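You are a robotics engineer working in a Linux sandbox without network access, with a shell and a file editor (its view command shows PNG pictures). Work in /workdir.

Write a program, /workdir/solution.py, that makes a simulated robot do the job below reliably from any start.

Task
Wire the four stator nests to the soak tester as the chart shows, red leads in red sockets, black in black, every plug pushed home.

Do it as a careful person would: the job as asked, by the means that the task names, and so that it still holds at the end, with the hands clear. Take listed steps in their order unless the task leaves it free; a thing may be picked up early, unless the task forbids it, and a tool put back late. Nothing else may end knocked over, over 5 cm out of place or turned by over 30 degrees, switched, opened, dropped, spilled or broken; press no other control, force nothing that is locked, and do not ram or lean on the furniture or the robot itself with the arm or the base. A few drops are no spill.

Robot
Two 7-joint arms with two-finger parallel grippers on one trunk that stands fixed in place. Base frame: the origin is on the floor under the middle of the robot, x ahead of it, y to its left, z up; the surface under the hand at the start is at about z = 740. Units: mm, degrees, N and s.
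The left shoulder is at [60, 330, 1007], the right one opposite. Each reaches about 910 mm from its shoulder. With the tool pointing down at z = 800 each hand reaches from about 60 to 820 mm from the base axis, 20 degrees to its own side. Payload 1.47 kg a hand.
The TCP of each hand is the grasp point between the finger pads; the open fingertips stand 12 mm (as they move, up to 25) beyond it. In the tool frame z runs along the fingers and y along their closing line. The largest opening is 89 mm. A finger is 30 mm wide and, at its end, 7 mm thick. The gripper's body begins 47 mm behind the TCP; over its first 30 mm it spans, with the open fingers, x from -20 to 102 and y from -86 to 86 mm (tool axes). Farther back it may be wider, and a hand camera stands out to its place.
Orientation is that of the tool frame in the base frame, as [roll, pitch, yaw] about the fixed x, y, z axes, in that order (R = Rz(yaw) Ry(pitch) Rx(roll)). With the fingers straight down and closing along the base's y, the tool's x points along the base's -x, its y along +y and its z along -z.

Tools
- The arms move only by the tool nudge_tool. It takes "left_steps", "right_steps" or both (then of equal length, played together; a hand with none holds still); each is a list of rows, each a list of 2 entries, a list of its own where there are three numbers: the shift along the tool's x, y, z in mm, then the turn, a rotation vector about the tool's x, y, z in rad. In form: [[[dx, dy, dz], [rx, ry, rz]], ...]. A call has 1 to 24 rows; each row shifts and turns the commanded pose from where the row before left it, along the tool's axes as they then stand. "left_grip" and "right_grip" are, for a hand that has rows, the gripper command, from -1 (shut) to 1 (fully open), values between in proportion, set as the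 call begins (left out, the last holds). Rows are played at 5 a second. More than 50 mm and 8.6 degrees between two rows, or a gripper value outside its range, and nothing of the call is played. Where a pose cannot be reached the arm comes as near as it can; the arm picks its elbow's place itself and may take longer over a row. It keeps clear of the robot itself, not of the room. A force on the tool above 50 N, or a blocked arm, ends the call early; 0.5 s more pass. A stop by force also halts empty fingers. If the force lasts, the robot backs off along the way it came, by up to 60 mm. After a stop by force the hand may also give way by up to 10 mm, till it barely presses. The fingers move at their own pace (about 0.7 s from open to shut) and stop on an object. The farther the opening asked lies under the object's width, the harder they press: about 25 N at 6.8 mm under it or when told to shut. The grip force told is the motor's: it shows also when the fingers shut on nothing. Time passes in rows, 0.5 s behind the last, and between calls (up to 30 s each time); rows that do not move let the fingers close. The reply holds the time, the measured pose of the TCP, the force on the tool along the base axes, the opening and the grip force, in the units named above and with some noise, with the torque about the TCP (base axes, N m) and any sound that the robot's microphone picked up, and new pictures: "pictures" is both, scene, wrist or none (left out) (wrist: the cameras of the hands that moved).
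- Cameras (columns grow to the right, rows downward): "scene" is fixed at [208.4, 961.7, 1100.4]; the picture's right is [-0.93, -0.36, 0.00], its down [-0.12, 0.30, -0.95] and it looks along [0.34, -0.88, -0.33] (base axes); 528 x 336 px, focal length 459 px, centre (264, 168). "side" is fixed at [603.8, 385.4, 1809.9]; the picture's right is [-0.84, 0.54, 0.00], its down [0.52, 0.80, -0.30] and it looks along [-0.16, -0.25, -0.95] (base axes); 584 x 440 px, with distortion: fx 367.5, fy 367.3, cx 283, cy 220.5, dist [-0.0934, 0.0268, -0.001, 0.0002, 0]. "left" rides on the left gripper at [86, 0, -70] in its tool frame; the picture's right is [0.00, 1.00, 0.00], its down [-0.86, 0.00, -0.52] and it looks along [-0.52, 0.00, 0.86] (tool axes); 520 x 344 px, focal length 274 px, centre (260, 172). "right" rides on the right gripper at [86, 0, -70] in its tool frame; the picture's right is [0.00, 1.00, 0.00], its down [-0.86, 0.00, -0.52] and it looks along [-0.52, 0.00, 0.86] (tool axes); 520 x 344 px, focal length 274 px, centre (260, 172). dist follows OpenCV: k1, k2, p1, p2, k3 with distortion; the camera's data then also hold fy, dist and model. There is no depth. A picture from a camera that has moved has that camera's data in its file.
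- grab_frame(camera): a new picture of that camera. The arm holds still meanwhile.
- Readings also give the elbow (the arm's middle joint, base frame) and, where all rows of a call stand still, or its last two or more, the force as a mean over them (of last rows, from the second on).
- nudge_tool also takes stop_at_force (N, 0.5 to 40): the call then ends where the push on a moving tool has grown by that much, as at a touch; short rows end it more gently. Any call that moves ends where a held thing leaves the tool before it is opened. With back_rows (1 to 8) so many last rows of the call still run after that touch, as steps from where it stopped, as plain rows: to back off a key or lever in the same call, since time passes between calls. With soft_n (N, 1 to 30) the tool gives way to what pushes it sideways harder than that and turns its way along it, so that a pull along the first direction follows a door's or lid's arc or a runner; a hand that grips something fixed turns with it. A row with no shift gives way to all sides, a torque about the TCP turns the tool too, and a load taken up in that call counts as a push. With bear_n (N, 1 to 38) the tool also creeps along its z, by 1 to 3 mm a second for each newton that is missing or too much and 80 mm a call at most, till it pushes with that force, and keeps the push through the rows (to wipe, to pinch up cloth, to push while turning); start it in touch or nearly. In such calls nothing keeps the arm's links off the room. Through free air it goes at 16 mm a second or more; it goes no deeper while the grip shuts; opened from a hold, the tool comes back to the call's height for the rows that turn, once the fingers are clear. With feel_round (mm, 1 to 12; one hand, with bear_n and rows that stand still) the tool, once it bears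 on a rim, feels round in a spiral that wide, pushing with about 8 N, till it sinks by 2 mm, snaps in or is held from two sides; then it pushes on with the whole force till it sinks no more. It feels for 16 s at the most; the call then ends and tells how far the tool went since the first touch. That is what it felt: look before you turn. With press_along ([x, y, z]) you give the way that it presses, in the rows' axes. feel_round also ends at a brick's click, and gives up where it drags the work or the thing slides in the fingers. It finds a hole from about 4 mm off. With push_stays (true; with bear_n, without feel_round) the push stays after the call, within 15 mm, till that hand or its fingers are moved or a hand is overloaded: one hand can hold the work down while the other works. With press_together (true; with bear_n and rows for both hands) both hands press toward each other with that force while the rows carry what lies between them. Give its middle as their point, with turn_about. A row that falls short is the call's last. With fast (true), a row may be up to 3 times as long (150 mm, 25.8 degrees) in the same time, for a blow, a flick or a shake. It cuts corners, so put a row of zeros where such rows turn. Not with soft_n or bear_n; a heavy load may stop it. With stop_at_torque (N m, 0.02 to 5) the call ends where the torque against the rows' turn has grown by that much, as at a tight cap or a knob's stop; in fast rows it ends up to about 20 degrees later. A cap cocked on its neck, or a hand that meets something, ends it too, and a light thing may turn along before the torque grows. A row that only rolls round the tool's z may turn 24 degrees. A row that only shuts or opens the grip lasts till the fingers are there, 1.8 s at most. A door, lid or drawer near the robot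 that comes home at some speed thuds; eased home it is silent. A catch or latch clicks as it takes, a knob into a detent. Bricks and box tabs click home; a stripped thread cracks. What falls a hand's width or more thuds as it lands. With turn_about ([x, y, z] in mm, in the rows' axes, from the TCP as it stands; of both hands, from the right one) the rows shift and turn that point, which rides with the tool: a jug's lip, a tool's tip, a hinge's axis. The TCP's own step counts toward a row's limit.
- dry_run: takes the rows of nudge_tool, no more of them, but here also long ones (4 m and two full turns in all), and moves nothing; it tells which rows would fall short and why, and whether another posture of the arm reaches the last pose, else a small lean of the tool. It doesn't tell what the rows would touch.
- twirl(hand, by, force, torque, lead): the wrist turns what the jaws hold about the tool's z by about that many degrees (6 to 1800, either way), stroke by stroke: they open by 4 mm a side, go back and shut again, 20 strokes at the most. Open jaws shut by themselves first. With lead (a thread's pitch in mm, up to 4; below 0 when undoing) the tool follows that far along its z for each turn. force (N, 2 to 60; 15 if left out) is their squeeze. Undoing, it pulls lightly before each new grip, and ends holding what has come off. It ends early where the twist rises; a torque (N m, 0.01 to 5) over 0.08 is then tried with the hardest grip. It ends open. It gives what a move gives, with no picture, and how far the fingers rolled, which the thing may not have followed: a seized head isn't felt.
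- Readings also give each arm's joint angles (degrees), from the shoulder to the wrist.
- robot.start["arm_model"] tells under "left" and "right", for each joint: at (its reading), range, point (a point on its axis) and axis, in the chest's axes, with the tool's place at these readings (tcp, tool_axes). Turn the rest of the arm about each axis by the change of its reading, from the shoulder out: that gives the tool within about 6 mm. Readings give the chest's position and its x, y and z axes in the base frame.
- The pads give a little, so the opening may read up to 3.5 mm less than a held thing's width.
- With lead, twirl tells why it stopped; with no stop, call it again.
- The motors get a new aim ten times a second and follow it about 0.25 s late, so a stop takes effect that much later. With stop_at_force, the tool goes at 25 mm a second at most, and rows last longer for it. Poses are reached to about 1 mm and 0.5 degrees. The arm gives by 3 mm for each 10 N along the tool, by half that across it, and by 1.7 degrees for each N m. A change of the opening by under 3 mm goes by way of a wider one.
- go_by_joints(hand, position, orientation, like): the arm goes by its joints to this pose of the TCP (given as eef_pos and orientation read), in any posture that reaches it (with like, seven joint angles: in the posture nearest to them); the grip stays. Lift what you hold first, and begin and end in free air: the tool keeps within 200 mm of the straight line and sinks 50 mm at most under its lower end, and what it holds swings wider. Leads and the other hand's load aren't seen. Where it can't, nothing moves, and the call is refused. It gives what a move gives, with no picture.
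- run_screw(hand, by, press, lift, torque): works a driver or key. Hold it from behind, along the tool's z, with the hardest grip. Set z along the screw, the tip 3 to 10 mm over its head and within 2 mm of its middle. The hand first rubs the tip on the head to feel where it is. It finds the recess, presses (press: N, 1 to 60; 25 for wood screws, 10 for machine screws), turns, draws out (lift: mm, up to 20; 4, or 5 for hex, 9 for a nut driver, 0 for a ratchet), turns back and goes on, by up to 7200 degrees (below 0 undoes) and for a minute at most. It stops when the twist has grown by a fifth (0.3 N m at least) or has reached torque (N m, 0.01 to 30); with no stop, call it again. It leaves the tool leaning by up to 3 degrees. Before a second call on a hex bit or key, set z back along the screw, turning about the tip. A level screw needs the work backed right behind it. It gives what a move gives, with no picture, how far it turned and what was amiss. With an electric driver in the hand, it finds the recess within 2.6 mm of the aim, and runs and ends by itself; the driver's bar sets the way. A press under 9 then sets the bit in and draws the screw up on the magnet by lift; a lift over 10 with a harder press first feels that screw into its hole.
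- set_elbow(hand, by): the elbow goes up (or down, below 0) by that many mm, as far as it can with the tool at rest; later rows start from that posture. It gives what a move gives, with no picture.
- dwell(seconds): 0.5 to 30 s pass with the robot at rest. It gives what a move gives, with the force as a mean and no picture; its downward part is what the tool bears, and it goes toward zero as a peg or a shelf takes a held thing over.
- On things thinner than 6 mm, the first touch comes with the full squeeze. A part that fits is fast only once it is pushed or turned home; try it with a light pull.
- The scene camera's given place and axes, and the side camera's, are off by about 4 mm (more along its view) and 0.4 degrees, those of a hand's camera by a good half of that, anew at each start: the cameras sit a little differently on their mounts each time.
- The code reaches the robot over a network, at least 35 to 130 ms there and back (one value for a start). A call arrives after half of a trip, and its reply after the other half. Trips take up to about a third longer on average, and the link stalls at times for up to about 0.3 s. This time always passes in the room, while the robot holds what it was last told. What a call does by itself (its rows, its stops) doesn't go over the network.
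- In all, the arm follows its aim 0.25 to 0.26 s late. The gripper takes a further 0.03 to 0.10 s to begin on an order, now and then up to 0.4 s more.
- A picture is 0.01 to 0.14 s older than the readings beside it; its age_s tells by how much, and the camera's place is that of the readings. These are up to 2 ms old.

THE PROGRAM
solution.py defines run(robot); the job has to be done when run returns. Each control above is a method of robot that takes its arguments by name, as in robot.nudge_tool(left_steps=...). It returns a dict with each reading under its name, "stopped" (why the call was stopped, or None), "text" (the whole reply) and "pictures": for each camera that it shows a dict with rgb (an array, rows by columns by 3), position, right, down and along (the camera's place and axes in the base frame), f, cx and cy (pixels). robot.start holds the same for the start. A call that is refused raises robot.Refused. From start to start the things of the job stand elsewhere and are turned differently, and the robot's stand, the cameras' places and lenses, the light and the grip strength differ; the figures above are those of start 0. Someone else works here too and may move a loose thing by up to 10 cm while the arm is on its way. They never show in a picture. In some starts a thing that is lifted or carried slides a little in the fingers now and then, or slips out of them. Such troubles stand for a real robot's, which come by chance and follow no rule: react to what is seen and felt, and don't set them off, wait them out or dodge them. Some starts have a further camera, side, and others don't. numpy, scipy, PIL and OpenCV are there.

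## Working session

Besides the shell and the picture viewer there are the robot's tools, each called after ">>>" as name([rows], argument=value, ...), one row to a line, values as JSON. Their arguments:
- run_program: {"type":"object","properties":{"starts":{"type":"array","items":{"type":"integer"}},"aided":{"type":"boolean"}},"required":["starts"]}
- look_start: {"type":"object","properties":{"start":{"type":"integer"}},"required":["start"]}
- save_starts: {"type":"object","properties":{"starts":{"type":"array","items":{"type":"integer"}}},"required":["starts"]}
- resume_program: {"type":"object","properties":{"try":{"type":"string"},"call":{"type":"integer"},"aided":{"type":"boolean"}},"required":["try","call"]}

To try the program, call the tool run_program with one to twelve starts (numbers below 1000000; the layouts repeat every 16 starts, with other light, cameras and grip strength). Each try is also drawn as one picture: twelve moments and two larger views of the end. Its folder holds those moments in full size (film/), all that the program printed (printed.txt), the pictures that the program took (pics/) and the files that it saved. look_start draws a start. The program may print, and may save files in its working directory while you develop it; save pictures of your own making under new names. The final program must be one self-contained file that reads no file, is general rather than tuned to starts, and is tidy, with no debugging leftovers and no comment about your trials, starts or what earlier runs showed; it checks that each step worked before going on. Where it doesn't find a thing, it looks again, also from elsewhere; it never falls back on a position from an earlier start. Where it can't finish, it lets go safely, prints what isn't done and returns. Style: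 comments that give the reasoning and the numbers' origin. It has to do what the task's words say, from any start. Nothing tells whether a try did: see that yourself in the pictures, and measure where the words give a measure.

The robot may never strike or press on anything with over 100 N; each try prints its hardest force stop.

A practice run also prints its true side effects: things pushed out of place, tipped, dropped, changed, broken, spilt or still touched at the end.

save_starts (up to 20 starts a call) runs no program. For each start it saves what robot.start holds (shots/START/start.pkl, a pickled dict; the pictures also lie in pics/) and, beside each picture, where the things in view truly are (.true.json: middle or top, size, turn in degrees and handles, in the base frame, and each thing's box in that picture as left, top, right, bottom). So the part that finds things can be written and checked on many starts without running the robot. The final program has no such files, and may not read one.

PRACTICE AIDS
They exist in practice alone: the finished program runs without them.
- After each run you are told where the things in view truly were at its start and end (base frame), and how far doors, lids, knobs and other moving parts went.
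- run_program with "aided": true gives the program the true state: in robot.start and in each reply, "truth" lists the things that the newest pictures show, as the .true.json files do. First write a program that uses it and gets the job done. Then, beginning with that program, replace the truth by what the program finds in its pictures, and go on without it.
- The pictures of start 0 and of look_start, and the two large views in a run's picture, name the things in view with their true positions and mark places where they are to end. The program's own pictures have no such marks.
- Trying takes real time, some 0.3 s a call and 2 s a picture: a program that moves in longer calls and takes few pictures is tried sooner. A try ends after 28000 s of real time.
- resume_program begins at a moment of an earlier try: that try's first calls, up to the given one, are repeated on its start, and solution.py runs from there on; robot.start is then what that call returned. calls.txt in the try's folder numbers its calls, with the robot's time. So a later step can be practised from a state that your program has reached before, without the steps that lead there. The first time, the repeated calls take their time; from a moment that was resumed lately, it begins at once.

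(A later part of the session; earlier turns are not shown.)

```bash
cd /workdir && cat src/f_work.py
```

```text
# ------------------------------------------------------------- the handwork

def tip_pattern():
    """Weights for a plug's front, in cells of 0.25 from 18 behind its tip: for what is not mat, and for
    what is pale. Seen from behind, 12 of the pin show; the barrel's rim hides the rest."""
    along, across = np.mgrid[-18:4.1:0.25, -6:6.1:0.25]
    side, bare = np.abs(across), (along > -12) & (along < 0)
    parts = bare & (side < 1.4), (along < -12.5) & (side < 5), bare & (side > 3.4), (along > 0.5) & (side < 1.4)
    pin, barrel, beside, ahead = (np.float32(part / part.sum()) for part in parts)
    return 0.75 * (barrel - beside) + 0.25 * (pin - ahead), pin - 0.6 * beside - 0.4 * ahead


class Worker:
    """One hand's steps with a plug: take it, set it right in the fingers, put it in, pull it out."""

    CAGE = 17.0   # an opening in which a barrel is free but cannot turn away
    TIP_WEIGHTS = tip_pattern()

    def __init__(self, hand, ground):
        self.hand, self.ground, self.bench = hand, ground, ground.bench
        self.plan = Planner(hand, ground)
        self.hold = None   # of the plug in the fingers

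    def go(self, goal):
        way = self.plan.route(self.hand.pose, goal, self.hold)
        if not way:
            raise Trouble("there is no clear way")
        self.hand.move(*way)

    def rise(self):
        """Up to where the hand is clear of the bench: straight, or as nearly so as the arm can."""
        hand, level = self.hand, self.bench.floor + CLEAR
        place, axes = hand.pose
        if place[2] > level - 25:
            return
        goals = [(np.array([place[0] + ahead, place[1] + hand.side * out, level]), axes)
                 for ahead, out in ((0, 0), (40, 0), (-40, 0), (20, 50), (-90, 0))]
        for goal in goals:
            if hand.can_follow([goal]):
                return hand.move(goal)
        # A joint is at its end. Only a change of posture frees it, and that needs some air first.
        hand.shift(max(0.0, level - 75 - place[2]) * UP)
        hand.travel(next((goal for goal in goals if hand.reach(goal) is not None), goals[0]))

    def check_held(self):
        if self.hand.opening < 2 * PLUG_RADIUS - 3:   # a barrel reads 12.3
            self.hold = None
            raise Trouble("the plug has slipped out of the fingers")

    def touch_down(self, grasp):
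        """From 15 over the grasp down to the bench, then just off it; False if something is in the way."""
        self.hand.settle(grasp.above(15), 1.0)
        self.hand.shift(-17 * UP, step=2.5, stop_at_force=3)
        high = self.hand.pose[0][2] - grasp.pose[0][2]
        say("touch", round(high, 1))
        self.hand.shift((0.8 + max(self.hand.force[2], 0) / 4) * UP, rest=0)
        return high < 4.5   # a cord under a finger does no harm

    def take(self, grasp, high, look):
        """Look again from close by, for the aim and as the lead may have moved; then grip."""
        hand = self.hand
        hand.travel(high)
        way = self.plan.through([hand.pose, look])
        if not way:
            raise Trouble("there is no clear way down")
        hand.move(*way, opening=grasp.opening)
        for _ in range(2):
            close = Survey(self.ground, [hand.look()], grasp.plug.middle, (75, 75))
            same = [p for p in close.plugs(grasp.plug.colour, 0.35) if p.matches(grasp.plug, 16, 30)]
            if not same:
                raise Trouble("the plug is not where it was seen")
            plug = min(same, key=lambda p: np.linalg.norm(p.middle - grasp.plug.middle))
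            say("close", plug.middle - grasp.plug.middle, round(wrap(plug.yaw - grasp.plug.yaw)), round(plug.score, 2))
            turned = Grasp(plug, grasp.lean, grasp.skew)
            grasp = turned if self.plan.fits(turned.pose) else Grasp(plug, grasp.lean, wrap(grasp.yaw - plug.yaw))
            self.go(grasp.above(15))
            if self.touch_down(grasp):
                return self.close_on(grasp)
            hand.shift(10 * UP, rest=0)
            self.go(look)
        raise Trouble("a finger comes down on something")

    def close_on(self, grasp):
        """Grip and lift. At the full lean the hand first shifts along the plug till it sits right."""
        hand = self.hand
        for attempt in range(6):
            hand.grip(0)
            if not 5 < hand.opening < 2 * PLUG_RADIUS + 3:
                break
            slip = self.slip(grasp) if grasp.lean == LEAN else 0.0
            if -1.8 < slip < 2.2 and hand.opening > 2 * PLUG_RADIUS - 2:
                place, axes = hand.pose
                tip = place + axes @ grasp.hold.tip + slip * grasp.pin
                pin = heading(yaw_of(axes[:, 1]) + 90)
                self.hold = Hold((place, axes), np.append(tip[:2], grasp.plug.middle[2]), pin)
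                hand.move((place + 30 * UP, axes))
                return self.check_held()
            hand.grip(min(self.CAGE + 3 * attempt, OPENING))   # wider each time: a finger may drag the plug along
            hand.shift(slip * grasp.pin, step=5)
        raise Trouble(f"the fingers do not close well on the plug ({hand.opening:.1f} mm)")

    def slip(self, grasp):
        """How much farther than meant the plug lies out of the fingers, from where its tip is seen."""
        view, (place, axes) = self.hand.look(), self.hand.pose
        tip = np.append((place + axes @ grasp.hold.tip)[:2], grasp.plug.middle[2])
        along, across = np.mgrid[-30:25:0.25, -12:12.1:0.25]
        found = []
        for skew in (-12, -6, 0, 6, 12):   # a barrel gripped by its end sits askew
            rgb, _ = view.at(Plug(None, tip, grasp.yaw + skew).point(along, across))
            blue = blueness(rgb)
            solid = ramp(blue / max(np.percentile(blue, 70), 0.08), 0.75, 0.35)
            pale = 0.6 * np.log(rgb[..., :2].min(2) + 10)
            match = sum(cv2.matchTemplate(np.float32(values), weights, cv2.TM_CCORR)
                        for values, weights in zip((solid, pale), self.TIP_WEIGHTS))
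            _, best, _, (_, row) = cv2.minMaxLoc(match)
            found.append((best, along[row, 0] + 18))
        best, slip = max(found)
        say("slip", slip, round(float(best), 2), round(self.hand.opening, 1))
        if best < 0.6:   # a plug in clear view gives about 1.4
            raise Trouble("the plug cannot be made out between the fingers")
        return slip

    def regrip(self, goal, lean):
        """Lay the held plug at the goal, and go to the full lean while it lies between the loose fingers."""
        hand, down = self.hand, Grasp(goal, lean)
        self.go(down.above(15))
        self.check_held()
        touched = self.touch_down(down)
        hand.grip(self.CAGE)
        self.hold = None
        tilt = [Grasp(goal, step).above(1.5) for step in np.linspace(lean, LEAN, 10)]
        if not touched or not self.plan.through(tilt):
            raise Trouble("the plug cannot be gripped anew there")
        hand.move(*tilt[1:])
        hand.settle(Grasp(goal).above(0.8), 0.8)
        self.close_on(Grasp(goal))

    def put_in(self, socket, yaw, sweep):
        """From over the socket: enter, push till the plug snaps home, let go."""
        hand, hold, hole = self.hand, self.hold, self.bench.sockets[socket]

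        def over(height, aside=0.0):
            return hold.upright(yaw, hole + height * UP + aside)

        sweep = socket_pixel(hand.look(), hole, 4) is None or sweep
        hand.move(over(3))
        if sweep:   # a cord may lie across the socket: the pin circles it to push that aside
            hand.move(*[over(2, 13 * heading(yaw + a)) for a in range(0, 406, 45)], over(3))
        hand.settle(over(3), 1.2)
        for search in (5, 8, 8):
            self.check_held()
            # A plug snaps home at about 11 N.
            hand.play([hand.STILL] * 3, bear_n=17, feel_round=search, press_along=hold.axis.tolist())
            sunk = over(0)[0][2] - hand.pose[0][2]
            say("feel", hand.pose[0] - over(0)[0], hand.link.heard("snap"), "sweep" * sweep)
            entered = sunk > PIN / 2
            if entered and not hand.link.heard("snap"):
                # The fingers bear on the box, or on a cord under them: grip the plug higher.
                say("look", hand.look().n)
                hand.grip(self.CAGE)
                hand.move(over(7 - sunk))
                hand.grip(0)
                hand.shift(-12 * UP, step=2, stop_at_force=22)
                say("push", hand.pose[0] - over(0)[0], hand.link.heard("snap"))
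            if hand.link.heard("snap"):
                self.ground.note(socket, True)
                return self.let_go()
            say("look", hand.look().n)
            if entered:
                break
            hand.move(over(3))
        hand.shift(25 * UP, step=4)
        hand.move(over(ENTRY))
        raise Trouble("the plug does not snap home")

    def let_go(self):
        """Open, and draw the fingers off the plug, upward and a little backward."""
        hand = self.hand
        hand.grip(max(OPENING, hand.opening))
        self.hold = None
        place, axes = hand.pose
        way = (place + 25 * UP - 15 * axes[:, 2], axes), (place + 60 * UP - 25 * axes[:, 2], axes)
        if place[2] < self.bench.floor + CLEAR - 50 and hand.can_follow(way):
            hand.move(*way)

    def pull_out(self, socket, best):
        """Take a plug out of its socket, held as for putting it in."""
        hand, hole = self.hand, self.bench.sockets[socket]
        hold = Grasp(Plug(None, hole, 0)).hold
        self.ground.note(socket, False)
        try:
            for yaw in self.plan.stances(socket, hold, best)[:6:2]:
                entry, home = (hold.upright(yaw, hole + h * UP) for h in (ENTRY, -PIN))
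                self.rise()
                hand.travel((entry[0] + 60 * UP, entry[1]), OPENING)
                hand.move((home[0] + 45 * UP, home[1]))
                hand.settle((home[0] + 45 * UP, home[1]), 1.2)
                if not hand.shift(-45 * UP, step=5, stop_at_force=6)["stopped"]:
                    hand.settle(home, 1.0)
                    hand.grip(0)
                    if abs(hand.opening - 2 * PLUG_RADIUS) < 2:
                        self.hold, popped = hold, hand.link.popped
                        hand.shift(25 * UP, step=4)
                        hand.link.popped = popped   # this pop is meant
                        hand.move(entry)
                        return self.check_held()
                self.let_go()
            raise Trouble("the plug in the socket cannot be gripped")
        except Trouble:
            self.ground.note(socket, True)
            hand.link.popped = True   # a look will tell whether it is still in
            raise
```

```bash
cd /workdir && cat src/g_job.py
```

```text
# ------------------------------------------------------------------ the job

def socket_name(socket):
    row, column = socket
    return f"{('red', 'black')[column % 2]} {('1234', 'ABCD')[row][column // 2]}"


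class Side:
    """One hand's share of the links, wired with the leads that lie on its side."""

    # Places to look from, as arguments of look. The fingers hide a part of each picture.
    NEAR = [(0, 130, 320), (0, 290, 320)]
    WIDE = [(-150, 170, 330, -110), (130, 170, 330, -70)]
    FAR = [(110, 350, 340, -90, 12), (-110, 350, 340, -90, 12)]

    def __init__(self, hand, ground, links):
        self.hand, self.ground, self.bench = hand, ground, ground.bench
        self.worker = Worker(hand, ground)
        self.plan = self.worker.plan
        # The outer socket comes first: the lead's other plug can then lie on the mat beside the boxes.
        self.links = [tuple(sorted(link, key=lambda socket: hand.side * socket[1])) for link in links]
        self.begun = None     # the link last begun
        self.resting = []     # the other leads' plugs, as they lay then
        self.laid = None      # where its free plug was last laid
        self.options = {}     # for each socket, where a free plug can be laid
        self.tried_grasps, self.tried_stances, self.tried_landings = [], [], []
        self.survey = self.busy = None

    @property
    def to_do(self):
        return [link for link in self.links if not self.ground.standing.issuperset(link)]

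    @property
    def first(self):
        """The place of the socket whose lead waits for its second plug to be put in, or None."""
        if self.begun in self.to_do and self.begun[0] in self.ground.standing:
            return self.bench.sockets[self.begun[0]]
        return None

    # -- looking

    def look(self, ahead, out, height, yaw=-90, tilt=0):
        self.worker.rise()
        place = self.bench.point(ahead, self.hand.side * (self.bench.end + out), height)
        return self.hand.look_from(place, self.hand.yaw(yaw), tilt)

    def look_about(self, wide):
        places = wide * self.WIDE + self.NEAR
        middle = self.bench.point(0, self.hand.side * (self.bench.end + 190))
        self.survey = Survey(self.ground, [self.look(*place) for place in places], middle, (350, 260))

    def check_sockets(self):
        """Bring the record of the filled sockets into line with two slanting views."""
        self.hand.link.popped = False
        views = [self.look(-190, out, 290, 180, 47) for out in (-70, -200)]
        for socket in itertools.product(range(2), range(8)):
            votes = [plug_stands(view, self.bench.sockets[socket], socket[1] % 2) for view in views]
            say("votes", socket, socket in self.ground.standing, votes)
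            if socket in self.ground.standing and sum(votes) < 0:
                print("socket", socket_name(socket), "has lost its plug")
                self.ground.note(socket, False)
            elif sum(votes) == 2 and any(socket in link and self.ground.standing.isdisjoint(link) for link in self.links):
                self.ground.note(socket, True)
                self.begun = None   # it was not heard to snap home, so it is to be pulled out again

    def plugs(self, colour):
        """The lying plugs of a colour, joined to leads by their cords and by the way
        a lead lies untouched: plugs side by side, 38 apart."""
        plugs = self.survey.plugs(colour)
        ends = [(p.point(-BARREL / 2 - RELIEF), p.yaw, CORD - 50) for p in plugs]
        traces = [self.survey.follow(plug, ends) for plug in plugs]
        bonds = []
        for (i, a), (j, b) in itertools.combinations(enumerate(plugs), 2):
            along, across = ((b.middle - a.middle) @ heading(a.yaw + q) for q in (0, 90))
            twins = abs(wrap(a.yaw - b.yaw)) < 15 and abs(along) < 12 and abs(abs(across) - 38) < 8
            bonds.append((max(traces[i][j][0], traces[j][i][0]) + 0.6 * twins, i, j))
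        for bond, i, j in sorted(bonds, reverse=True):
            a, b = plugs[i], plugs[j]
            if a.partner is None and b.partner is None and bond > 0.55:
                a.partner, b.partner, a.cord, b.cord = b, a, traces[i][j][1], traces[j][i][1]
        return plugs

    def free_plug(self):
        """The other plug of the lead that has one plug in, or None. It is the one that has come to
        the others; where those have moved too, it has no partner and lies about where it was laid."""
        colour = self.begun[0][1] % 2
        plugs, others = self.plugs(colour), [p for p in self.resting if p.colour == colour]
        fresh = [p for p in plugs if not any(p.matches(other, 6, 12) for other in others)]
        say("loose", [(round(np.linalg.norm(p.middle - self.first)), round(np.linalg.norm(p.middle - self.laid)), round(float(p.score), 2), p.partner is None) for p in fresh], "of", len(plugs), len(others))
        if len(fresh) > 1 or len(plugs) - len(fresh) < len(others):
            fresh = [p for p in fresh if p.partner is None and np.linalg.norm(p.middle - self.laid) < 90]
        fresh = [p for p in fresh if np.linalg.norm(p.middle - self.first) < CORD + 25]
        if len(fresh) != 1:
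            return None
        fresh[0].partner, fresh[0].cord = None, fresh[0].point([0, -150])[:, :2]
        return fresh[0]

    # -- choosing

    def stance(self, link):
        """The camera's heading for both plugs of a link that leaves their cord without twist:
        across the link, on the robot's side. A twisted cord flops over the sockets."""
        return self.hand.side * yaw_of(self.bench.sockets[link[1]] - self.bench.sockets[link[0]]) - 105

    def crowded(self, places, busy=None):
        return self.survey.grid.sample(self.busy if busy is None else busy, places, outside=5.0)

    def mat_places(self):
        return [self.bench.point(ahead, self.hand.side * (self.bench.end + out), PLUG_RADIUS)
                for ahead in range(-200, 201, 20) for out in range(80, 301, 20)]

    def goals(self, plug):
        """Free places to lay a plug where the hand fits at its full lean, the least trouble first.
        A cord springs back unless it runs straight back from the plug."""
        anchor, found = plug.point(-150) if self.first is None else self.first, []
        for place, twist in itertools.product(self.mat_places(), (-120, -105, -90, -75, -60, 75, 90, 105)):
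            goal = Plug(plug.colour, place, self.hand.yaw(twist))
            cord = (place - anchor)[:2]
            bend = abs(wrap(goal.yaw - yaw_of(cord)))
            if self.first is None or (200 < np.linalg.norm(cord) < 295 and bend < 50):
                found.append((np.linalg.norm(place - plug.middle) / 150 + bend / 60, goal))
        crowds = self.crowded([goal.middle for _, goal in found], self.survey.busy(plug))
        ranked = (found[i][1] for i in np.argsort([cost for cost, _ in found] + 1.5 * crowds))
        return (goal for goal in ranked if all(self.plan.easy(Grasp(goal).above(0, back)) for back in (10, -15)))

    def landings(self, socket):
        """How a lead's free plug may come to lie, the least trouble first: (trouble, plug, hand's pose).
        It comes down on its pin and falls toward the socket. At 285 from there the cord has no
        slack to speak of; slack makes it bow out and hang on a stator."""
        if socket not in self.options:
            self.options[socket] = []
            for twist, distance in itertools.product(range(50, 141, 10), (225, 255, 285)):
                yaw = self.hand.yaw(twist)
                place = self.bench.sockets[socket] + distance * heading(yaw) + (PLUG_RADIUS - BOX_HEIGHT) * UP
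                plug = Plug(None, place, yaw)
                hang = self.plan.hanging(plug.point(30))
                if hang is not None and any(self.plan.easy(Grasp(plug, lean).pose) for lean in (20, 0)):
                    direct = np.mean([self.plan.easy(Grasp(plug, LEAN, skew).pose) for skew in (-15, 0, 15)])
                    self.options[socket].append((abs(twist - 90) / 70 + (285 - distance) / 80 - 0.4 * direct, plug, hang))
        found = []
        for trouble, plug, hang in self.options[socket]:
            crowd = 1.5 * self.crowded(plug.point([-25, 0, 25])).mean() + 0.2 * self.crowded(plug.point([-100, -60])).mean()
            tried = sum(np.linalg.norm(plug.middle - place) < 45 for s, place in self.tried_landings if s == socket)
            found.append((trouble + crowd + tried, plug, hang))
        return sorted(found, key=lambda landing: landing[0])

    def grasps(self, plug):
        """The ways to take a plug, the least trouble first."""
        tried = [g for g in self.tried_grasps if plug.matches(g.plug, 10, 15)]

        def trouble(grasp):
            alike = sum(1 + (abs(g.skew - grasp.skew) < 20) for g in tried if (g.lean == LEAN) == (grasp.lean == LEAN))
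            detour = 0 if grasp.lean == LEAN else 1.2 + abs(grasp.lean - 10) / 100
            return (grasp.skew / 25) ** 2 + 10 * grasp.clutter(self.survey) + detour + alike

        return sorted((Grasp(plug, lean, skew) for lean in (LEAN, 40, 20, 0, -25)
                       for skew in (0, 15, -15, 30, -30, 45, -45)), key=trouble)

    # -- doing

    def get(self, plug):
        """Take the plug so that it can be put in: at the full lean where that fits, or else
        more upright, to carry it to a better place and regrip there. False if it cannot be reached."""
        self.busy, goals = self.survey.busy(plug, plug.partner), None
        for grasp in self.grasps(plug):
            poses, goal = self.plan.approach(grasp), None
            if poses and grasp.lean != LEAN:
                goals = goals or list(itertools.islice(self.goals(plug), 40))
                goal = next((g for g in goals if self.plan.easy(Grasp(g, grasp.lean).pose)
                             and self.plan.route(grasp.above(30), Grasp(g, grasp.lean).above(15), grasp.hold)), None)
            if poses and (goal or grasp.lean == LEAN):
                say("FETCH" if goal else "TAKE", plug.middle[:2].round(), round(plug.yaw), grasp.lean, grasp.skew, "cl", round(grasp.clutter(self.survey), 2), *(("to", goal.middle[:2].round(), goal.yaw) if goal else ()))
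                self.tried_grasps.append(grasp)
                self.worker.take(grasp, *poses)
                if goal:
                    self.laid = self.laid if self.first is None else goal.middle
                    self.worker.regrip(goal, grasp.lean)
                return True
        return False

    def follow_one(self, ways, **pace):
        """Carry the held plug along the first of the ways (lists of poses) that is clear and within reach."""
        for stops in ways:
            way = self.plan.through([self.hand.pose, *stops], self.worker.hold)
            if way and self.hand.can_follow(way):
                self.hand.move(*way, **pace)
                self.worker.check_held()
                return True
        return False

    def carry_in(self, link, socket, ways):
        """Put the held plug in; `ways` gives the ways to the socket for a heading of the camera."""
        hand, hold = self.hand, self.worker.hold
        tried = [yaw for s, yaw in self.tried_stances if s == socket]
        for yaw in self.plan.stances(socket, hold, self.stance(link), tried)[:10]:
            hover, home = (hold.upright(yaw, self.bench.sockets[socket] + h * UP) for h in (HOVER, -PIN - 5))
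            for stops in ways(yaw):
                way = self.plan.through([hand.pose, *stops, hover], hold)
                if way and hand.can_follow(way + [home]):
                    say("CARRY", socket_name(socket), "psi", yaw, len(stops))
                    hand.move(*way, step=30, angle=7.5)
                    self.worker.check_held()
                    self.tried_stances.append((socket, yaw))
                    return self.worker.put_in(socket, yaw, sweep=bool(tried))
        raise Trouble(f"there is no way to socket {socket_name(socket)}")

    def begin(self, link):
        """Lift the held lead clear of all others, let its free plug down on a free place, put the held one in."""
        hand, (place, axes) = self.hand, self.hand.pose
        self.begun, yaw = link, yaw_of(axes[:, 1]) + 90

        def lifts(hang):
            for share in (0, 0.25, 0.5, 0.75, 1):
                top = self.plan.hanging(place + share * (hang[0] - place))
                if top is not None:
                    yield [(place + 60 * UP, axes), top]
                    yield [(place + 40 * UP, axes), (0.5 * (place + top[0]), tool_axes(yaw, 20)), top]

        for trouble, plug, hang in self.landings(link[0])[:6]:
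            if self.follow_one(lifts(hang)):
                say("SPREAD", plug.middle[:2].round(), round(plug.yaw), round(np.linalg.norm(plug.middle - self.bench.sockets[link[0]])), round(trouble, 1), "top", hand.pose[0].round())
                self.laid = plug.middle
                self.tried_landings.append((link[0], plug.middle))
                # Twelve rows last two swings of the hanging plug, which leaves it at rest.
                if self.follow_one([[hang]], step=max(np.linalg.norm(hang[0] - hand.pose[0]), 1.0) / 11.5):
                    halfway = 0.6 * hang[0] + 0.4 * (self.bench.sockets[link[0]] + 100 * UP), hang[1]
                    return self.carry_in(link, link[0], lambda yaw: ([], [halfway]))
                break
        raise Trouble("the lead cannot be lifted and laid out")

    def finish(self):
        """Put the held second plug in. It passes high over the first, which lifts the cord clear of all other plugs."""
        (place, axes), hold = self.hand.pose, self.worker.hold
        first, second = (self.bench.sockets[socket] for socket in self.begun)

        def ways(yaw):
            for height, lean in itertools.product((200, 140), (20, LEAN)):
                lifted = place + 0.35 * (first - place) + 130 * UP, tool_axes(yaw_of(axes[:, 1]) + 90, lean)
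                yield [(place + 0.05 * (first - place) + 50 * UP, axes), lifted,
                       hold.upright(yaw, first + height * UP), hold.upright(yaw, second + ENTRY * UP)]

        self.carry_in(self.begun, self.begun[1], ways)

    def first_plug(self):
        """Choose a lead and a link of its colour, and begin it."""
        plugs, tasks = [p for colour in (RED, BLACK) for p in self.plugs(colour)], []
        for plug in plugs:
            lead = [p.point(np.arange(-24, 28, 4))[:, :2] for p in (plug, plug.partner) if p]
            lead = np.vstack(lead + ([] if plug.cord is None else [plug.cord]))
            over = self.survey.mean[1 - plug.colour] - self.survey.mean[plug.colour]
            trouble = (min((self.survey.grid.sample(over, lead) > 0.4).sum(), 3)   # another lead lies on it
                       + 2 * (plug.partner is None) - plug.score + 10 * Grasp(plug).clutter(self.survey)
                       + (not self.plan.easy(Grasp(plug).pose))
                       + sum(plug.matches(g.plug, 10, 15) for g in self.tried_grasps))
            self.busy = self.survey.busy(plug, plug.partner)
            for link in self.to_do:
                if link[0][1] % 2 == plug.colour and self.landings(link[0]):
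                    # Leads near the boxes first, which clears the way for the cords; the outermost sockets last.
                    way = np.linalg.norm(plug.middle - self.bench.sockets[link[0]] - 40 * self.bench.ahead)
                    outermost = link[0][1] in (0, 7)
                    tasks.append((trouble + self.landings(link[0])[0][0] + way / 200 + 0.4 * outermost, plug, link))
        for _, plug, link in sorted(tasks, key=lambda task: task[0]):
            self.resting = [p for p in plugs if p is not plug and p is not plug.partner]
            self.laid = plug.point(-150)
            if self.get(plug):
                return self.begin(link)
        raise Trouble("no plug that is wanted is seen within reach")

    def lay_anew(self, link, socket, plug=None):
        """Pull a lead's one plug out and begin the link again: that frees its other plug wherever it lies."""
        say("PULL OUT")
        self.resting = [p for colour in (RED, BLACK) for p in self.survey.plugs(colour) if not (plug and p.overlaps(plug))]
        self.busy = self.survey.busy(plug)
        self.laid = self.bench.point(0, self.hand.side * (self.bench.end + 250))
        self.worker.pull_out(socket, self.stance(link))
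        self.begin(link)

    def put_away(self):
        """After a failed step: put a held plug down on the mat, and get the fingers clear."""
        hand, hold, (place, axes) = self.hand, self.worker.hold, self.hand.pose

        def ways():
            anchor, spots = self.laid if self.first is None else self.first, np.array(self.mat_places())
            cord = np.linalg.norm(spots - anchor, axis=1)
            trouble = self.crowded(spots) + np.abs(cord - 220) / 50 + np.linalg.norm(spots - place, axis=1) / 200
            over = np.append((place if self.first is None else anchor)[:2], self.bench.top + 200)
            for spot, twist in itertools.product(spots[np.argsort(trouble)[:5]], (-160, -120, -80)):
                yield [hold.upright(hand.yaw(twist), tip) for tip in (over, spot + 90 * UP, spot)]

        if hold is not None and hand.opening > 2 * PLUG_RADIUS - 3:
            level = abs(axes[2] @ hold.axis) < 0.3 and place[2] < self.bench.floor + 150
            if not level and self.follow_one(ways()):
                self.laid = hand.pose[0]
            else:
                hand.shift((self.bench.floor + 20 - place[2]) * UP, step=5, stop_at_force=3)
        self.worker.let_go()

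    def step(self, failures):
        """Put one plug in. After a failure the look is wider; after two, a lead with one plug in is laid anew."""
        self.look_about(wide=failures > 0)
        if self.first is not None:
            plug = self.free_plug()
            if plug is not None and failures % 3 < 2 and self.get(plug):
                return self.finish()
            if failures == 0:
                raise Trouble("the lead's other plug is not seen within reach")
            return self.lay_anew(self.begun, self.begun[0], plug)
        for link in self.to_do:
            for socket in self.ground.standing.intersection(link):
                return self.lay_anew(link, socket)
        self.first_plug()

    def wire(self):
        """Work until all links are wired and a last look confirms it, or nothing helps."""
        failures, checked = 0, False
        for _ in range(40):
            try:
                if self.hand.link.popped or failures % 3 == 2 or not (self.to_do or checked):
                    self.check_sockets()
                    checked = not self.to_do
                if not self.to_do or failures > 6:
                    break
                self.step(failures)
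                failures = 0
            except Trouble as trouble:
                failures += 1
                print(f"{self.hand.name} hand: {trouble}")
                say("TROUBLE", trouble)
                for recover in (self.put_away, self.worker.let_go):
                    if attempt(recover):
                        break
        for leave in (self.worker.rise, self.hand.park):
            attempt(leave)


def attempt(action):
    """Whether the action went through."""
    try:
        action()
    except Trouble as trouble:
        print(trouble)
        return False
    return True


def find_bench(hands):
    """Find the sockets, then calibrate both cameras on them."""
    views = [View(hand, hand.link.now["pictures"][hand.name]) for hand in hands]
    hands[1].park()
    rough = find_lattice(views)
    for place, tilt in (([380, 60, 1120], 42), ([430, 60, 1120], 25), ([380, -60, 1150], 50), ([400, 200, 1150], 35)):
        if rough is None:
            views.append(hands[0].look_from(place, 180, tilt))
            rough = find_lattice(views)
    if rough is None:
        raise Trouble("the tester and the nests are not found")
    lattice = np.array([*rough[:2], BENCH_Z + BOX_HEIGHT, rough[2], ROW_GAP, 0, PAIR_PITCH, PAIR_WIDTH])
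    bench, views = Bench(lattice), []
    for number, hand in enumerate(hands):
        for ahead, out, height, yaw, tilt in ((-110, 60, 270, 180, 32), (-170, 60, 170, 180, 62),
                                              (-30, -20, 180, -90, 45), (-30, 110, 240, -90, 0)):
            views.append((number, hand.look_from(bench.point(ahead, hand.side * out, height), hand.yaw(yaw), tilt)))
        hand.park()
    return Bench(adjust(hands, views, lattice)), [view for _, view in views]


def find_links(hand, bench):
    """The pairs of sockets to join, from the chart, which stands behind the nests."""
    for left, height in ((30, 260), (-110, 260), (170, 260), (30, 200), (-40, 320)):
        ports = read_chart(hand.look_from(bench.point(-50, left, height), 180, 84))
        if ports is not None:
            print("the chart says", ", ".join(f"{nest} to {port + 1}" for nest, port in zip("ABCD", ports)))
            return [((1, 2 * nest + colour), (0, 2 * port + colour))
                    for nest, port in enumerate(ports) for colour in (RED, BLACK)]
    raise Trouble("the chart cannot be read")


def wire_all(hands):
    """Each hand wires the two red and the two black links nearest to its side."""
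    bench, views = find_bench(hands)
    links = sorted(find_links(hands[0], bench), key=lambda pair: pair[0][1] + pair[1][1])
    ground, sides = Ground(bench), []
    for hand in hands:
        nearest = [[pair for pair in links[::hand.side] if pair[0][1] % 2 == colour] for colour in (RED, BLACK)]
        sides.append(Side(hand, ground, nearest[RED][:2] + nearest[BLACK][:2]))
        views += [sides[-1].look(*place) for place in Side.WIDE + Side.NEAR + Side.FAR]
        ground.carve(views)
        sides[-1].wire()
    for side in sides:   # one hand may have pulled out a plug of the other's, or cleared the way for it
        if side.to_do:
            side.wire()
    undone = [" to ".join(map(socket_name, link)) for side in sides for link in side.to_do]
    print("not done: " + ", ".join(undone) if undone else "all eight leads are wired")


def run(robot):
    link = Link(robot)
    hands = [Hand(link, "left"), Hand(link, "right")]
    if not attempt(lambda: wire_all(hands)):
        print("the wiring is not done")
        for hand in hands:
            attempt(hand.park)
```

```bash
cd /workdir && cat src/e_plan.py && cat dev/dbg.py dev/build.sh
```

```text
# ----------------------------------------------------------------- planning

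LEAN = 60.0         # of the hand over the cord; its underside is then 15 over the bench
GRIP_BACK = 19.0    # of the fingers' lower corner behind the barrel's front: under 15 their other
                    # corner meets the box before the plug is home, over 22 the barrel sits askew
HOVER = 48.0        # of a pin over its socket: clear of the standing plugs' 38
ENTRY = 100.0       # ... where it starts straight down; the longest link's cord allows little more
HANG = 430.0        # of the TCP over the bench, for a lead to hang free from one plug
CLEAR = 225.0       # ... and for the hand to be over everything there, the cords' arches too


def hand_surface():
    """Points on the fingers and on the rest of the hand, in tool axes, as measured in pictures."""
    fingers = [[x, side * (inner + y), z] for x in (-15, -5, 5, 15) for side in (1, -1)
               for inner in (PLUG_RADIUS, OPENING / 2)
               for y, z in ((0, 25), (7, 25), (8, 15), (10, 5), (14, -5), (18, -15), (26, -25))]
    knuckles = itertools.product((-8, 8), (-64, -52, 52, 64), (-33, -49, -65))
    body = [p for p in itertools.product((-38, -19, 0, 19, 38), np.linspace(-52, 52, 9), range(-45, -151, -15))
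            if abs(p[0]) == 38 or abs(p[1]) == 52 or p[2] == -45]
    wrist = [46 * heading(a) + z * UP for a in range(0, 360, 20) for z in range(-165, -286, -20)]
    outline = ((-60, -80), (-60, -99), (-60, -118), (-48, -80), (96, -66), (84, -72), (72, -79),
               (102, -75), (107, -85), (58, -95), (45, -108))   # a box on the back, and the camera
    boxes = [[x, y, z] for x, z in outline for y in (-15, 0, 15)]
    return np.array(fingers, float), np.vstack([list(knuckles), body, wrist, boxes])


class Hold:
    """A plug in the fingers: its tip and the way its pin points, in tool axes."""

    def __init__(self, pose, tip, direction):
        self.tip, self.axis = (tip - pose[0]) @ pose[1], direction @ pose[1]

    def points(self):
        return self.tip - np.arange(0, PIN + BARREL + RELIEF, 8)[:, None] * self.axis

    def upright(self, yaw, tip):
        """The tool's pose with the pin straight down, its tip there and the camera toward yaw."""
        axes = tool_axes(yaw, -np.degrees(np.arctan2(self.axis[0], self.axis[2])))
        return tip - axes @ self.tip, axes


class Grasp:
    """A way to take a lying plug. With a skew, the closing fingers turn the plug into line.
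    Only the full lean gives a hold with which the plug can be put in."""

    def __init__(self, plug, lean=LEAN, skew=0.0):
        self.plug, self.lean, self.skew, self.yaw = plug, lean, skew, plug.yaw + skew
        self.opening = OPENING + abs(skew) / 4
        self.pin, axes = heading(self.yaw), tool_axes(self.yaw, lean)
        # The middle of the fingers' ends is over the same spot at every lean, their lower corner on the bench.
        ahead = BARREL / 2 - GRIP_BACK + FINGER_HALF * np.cos(np.radians(LEAN))
        ends = plug.middle + ahead * self.pin + (FINGER_HALF * abs(axes[2, 0]) - PLUG_RADIUS) * UP
        self.pose = ends - FINGER_TIP * axes[:, 2], axes
        self.hold = Hold(self.pose, plug.middle + (BARREL / 2 + PIN) * self.pin, self.pin)

    def above(self, height, back=0.0):
        return self.pose[0] + height * UP - back * self.pin, self.pose[1]

    def clutter(self, survey):
        """How much of other leads lies where the fingers come down and close, 0 to 1."""
        first, last = (-18, 2) if self.lean > 30 else (-14, 18)
        along, across = np.mgrid[first:last, 10:int(self.opening / 2) + 9]
        beside = Plug(None, self.plug.middle, self.yaw)
        return max(survey.grid.sample(survey.leads, beside.point(along, side * across)).mean() for side in (1, -1))


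class Planner:
    """Poses and ways for one hand that are within its reach and clear of the things about."""

    FINGERS, BODY = hand_surface()
    BALL = np.array([unit(p) for p in itertools.product((-1, 0, 1), repeat=3) if any(p)])

    def __init__(self, hand, ground):
        self.hand, self.ground, self.bench = hand, ground, ground.bench

    def room(self, pose, margin, points):
        return self.ground.room(pose[0] + points @ pose[1].T, margin).min()

    def arm_room(self, joints):
        """Of the wrist and the forearm, taken as balls of 60."""
        points = self.hand.arm.forward(joints)[2]
        middles = points[5] + np.array([0, 0.2, 0.4])[:, None] * (points[3] - points[5])
        return self.ground.room(middles[:, None] + 60 * self.BALL, 16).min()

    def fits(self, pose, bend=-90):
        """Whether the hand can work there, the wrist bent by at least that; the fingertips may be down on a surface."""
        if self.room(pose, 8, self.BODY) < 4 or self.room(pose, 4, self.FINGERS) < -1:
            return False
        joints = self.hand.reach(pose)
        return joints is not None and joints[5] > np.radians(bend) and self.arm_room(joints) > 0

    def easy(self, pose):
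        """Whether it fits with the wrist well bent and the forearm not turned over.
        A wrist that goes through its straight position comes down on the boxes."""
        return self.fits(pose, 22) and abs(self.hand.reach(pose)[4]) < np.radians(115)

    def through(self, stops, hold=None):
        """The way through the stops, if it is within reach and no tighter than at its ends; else None."""
        stops = stops[:1] + [b for a, b in zip(stops, stops[1:]) if np.any(a[0] != b[0])]
        points = np.vstack([self.FINGERS, self.BODY] + ([hold.points()] if hold else []))
        wanted = min(12, self.room(stops[0], 16, points), self.room(stops[-1], 16, points)) - 1
        legs = list(zip(stops, stops[1:]))
        if any(self.room(pose, 4, points) < -1 or self.room(pose, 16, points) < wanted
               for leg in legs for pose in self.hand.between(*leg, 12, 5)):
            return None
        here = np.linalg.norm(stops[0][0] - self.hand.pose[0]) < 10
        start = self.hand.joints if here else self.hand.reach(stops[0])
        joints = None if start is None else self.hand.track(start, stops)
        if joints is None or any(self.arm_room(j) < 0 for j in joints[1:]):
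            return None
        return [pose for leg in legs for pose in self.hand.between(*leg, 500, 45)]

    def route(self, start, goal, hold=None):
        """A way to the goal: straight, or else up, over and down, as low as will do; or None."""
        way = self.through([start, goal], hold)
        for rise in (0, 35, 70, 120, 190):
            level = max(start[0][2], goal[0][2]) + rise
            way = way or self.through([start, *[(np.append(p[:2], level), a) for p, a in (start, goal)], goal], hold)
        return way

    def approach(self, grasp):
        """A pose high over the plug, and one under it that shows the plug just past the fingertips; or None."""
        if self.easy(grasp.pose) and self.easy(grasp.above(30)):
            for (height, back), nearer in itertools.product(((35, 45), (50, 25), (70, 0)), (0, 50, 100)):
                place, axes = look = grasp.above(height, back)
                high = np.array([place[0] - nearer, place[1], self.bench.floor + CLEAR]), axes
                if (self.fits(look) and self.easy(high) and self.through([high, look])
                        and self.route(look, grasp.above(15))):
                    return high, look
        return None

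    def stances(self, socket, hold, best, avoid=()):
        """Headings of the camera with which the hand can push a plug home, the nearest to the best first."""
        found = []
        for twist in range(-210, 141, 10):
            yaw = self.hand.yaw(twist)
            home, entry = (hold.upright(yaw, self.bench.sockets[socket] + h * UP) for h in (-PIN, ENTRY))
            if self.fits(home) and self.hand.reach(entry) is not None:
                # The camera had better not come down on a standing plug's cord.
                cost = abs(twist - best) / 60 + max(0.0, 8 - self.room(home, 16, self.BODY)) / 25
                found.append((cost + sum(abs(wrap(yaw - other)) < 25 for other in avoid), yaw))
        return [yaw for _, yaw in sorted(found)]

    def hanging(self, place):
        """A pose in which the held lead's other plug hangs over the place, 45 behind the TCP; or None."""
        for yaw in map(self.hand.yaw, (-100, -80, -60, -40)):
            pose = np.append(place[:2], self.bench.floor + HANG) + 45 * heading(yaw), tool_axes(yaw, LEAN)
            if self.hand.reach((pose[0] + [25, 0, 0], pose[1])) is not None:
                return pose
        return None


# ---- development only
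import pickle as _pk, time as _tm
_S={'n':0,'link':None,'t0':_tm.time(),'cpu':_tm.process_time()}
RESUME=None
def say(*a):
    l=_S['link']
    with open('say.txt','a') as f: print('[%d %.0f]'%(_S['n'],l.now['t'] if l else 0),*[(np.round(x,1).tolist() if isinstance(x,np.ndarray) else x) for x in a],file=f)
def _vd(v):
    d=dict(v.__dict__); d['rgb']=d['rgb'].astype(np.uint8); return d
_call=Link.call
def _c(self,control,**k):
    _S['link']=self; _S['n']+=1
    r=_call(self,control,**k)
    t=r.get('text','')
    with open('log.txt','a') as f:
        if control=='dry_run': f.write('%d dry %s\n'%(_S['n'],'ok' if 'fall short' not in t else t[:300].replace('\n',' | ')))
        elif control!='grab_frame':
            h='right' if ('right_steps' in k or k.get('hand')=='right') else 'left'
            f.write('%d %.1f %s %s n=%d %s %s F%s w%s J%s %s\n'%(_S['n'],r['t'],control[:5],h[0],len(k.get(h+'_steps',[])),r[h+'_eef_pos'],r[h+'_orientation'],r[h+'_ft_force'],r[h+'_grip_width'],np.round(r[h+'_joint angles']).astype(int).tolist(),' | '.join(l for l in t.split('\n') if 'heard' in l or 'stopped' in l or 'reach' in l)))
    if control!='dry_run':
        for l in t.split('\n'):
            if ('heard' in l and l.strip()!='heard: snap') or 'out of reach' in l: say('!!',l[:200])
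    return r
Link.call=_c
_look=Hand.look
def _l(self):
    v=_look(self); v.n=_S['n']; v.who=self.name; _pk.dump(_vd(v),open('v%04d.pkl'%_S['n'],'wb')); return v
Hand.look=_l
_hi=Hand.__init__
def _h(self,link,name):
    _hi(self,link,name); _S.setdefault('hands',{}).setdefault(name,self)
Hand.__init__=_h
_step=Side.step
def _s(self,*a):
    g=self.ground; b=g.bench; _S['bench']=b
    pl=lambda L:[(p.colour,p.middle,p.yaw) for p in L]
    st=dict(bench=b.__dict__,things=g.things.astype(np.int16),table=g.table,standing=set(g.standing),links=list(self.links),begun=self.begun,laid=self.laid,popped=self.hand.link.popped,hand=self.hand.name,err=self.hand.camera_error.copy(),errs={k:h.camera_error.copy() for k,h in _S['hands'].items()},resting=pl(self.resting),grasps=[(pl([q.plug])[0],q.lean,q.skew) for q in self.tried_grasps],stances=self.tried_stances,landings=self.tried_landings,now={k:v for k,v in self.hand.link.now.items() if k not in('pictures','truth')})
    _pk.dump(st,open('s%04d.pkl'%_S['n'],'wb'))
    return _step(self,*a)
Side.step=_s
def _load(robot,run_,n):
    st=_pk.load(open('/workdir/runs/%s/s%04d.pkl'%(run_,n),'rb')); _S['n']=n
    link=Link(robot); link.now={**st['now'],**link.now}; _S['link']=link
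    hs={k:Hand(link,k) for k in('left','right')}
    for k in hs: hs[k].camera_error[:]=st['errs'][k]
    b=Bench.__new__(Bench); b.__dict__.update(st['bench']); g=Ground(b); g.things=st['things'].astype(float); g.table=st['table']; g.standing=st['standing']; g._update()
    s=Side(hs[st['hand']],g,st['links']); s.begun=st['begun']; s.laid=st['laid']; s.tried_stances=st['stances']; s.tried_landings=st['landings']; s.resting=[Plug(*p) for p in st['resting']]; s.tried_grasps=[Grasp(Plug(*p),a,b) for p,a,b in st['grasps']]
    _S['bench']=b
    return s
_run=run
def run(robot):
    try:
        if RESUME: RESUME[2](_load(robot,*RESUME[:2]))
        else: _run(robot)
    finally:
        try:
            h=_S['hands']['left']; b=_S['bench']; h.park(); _S['hands']['right'].park()
            T=[]; ims=[]
            for y in (150,-20):
                v=h.look_from(b.point(-120,y,330),180,12); ims.append(v.rgb[::-1,::-1,::-1].astype(np.uint8)); T+=h.link.now.get('truth') or []
            cv2.imwrite('end.png',np.hstack(ims))
            if T:
                P=[t for t in T if t['name'].endswith(' plug')]; out=''
                for r in (1,0):
                    for c in range(8):
                        q=[t for t in P if np.hypot(*(np.array(t['centre'][:2])-b.sockets[r,c][:2]))<5]
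                        out+=' '+(q[0]['name'][0]+'%d'%(q[0]['centre'][2]-782) if q else '--')
                    out+=' |'
                print('TRUTH',out)
            h.park()
        except Exception as e: print('end',e)
        print('real %.0f s, cpu %.0f'%(_tm.time()-_S['t0'],_tm.process_time()-_S['cpu']))
#!/bin/sh
cd /workdir && cat src/*.py dev/dbg.py > solution.py && python3 -c "import ast;ast.parse(open('solution.py').read())"
```

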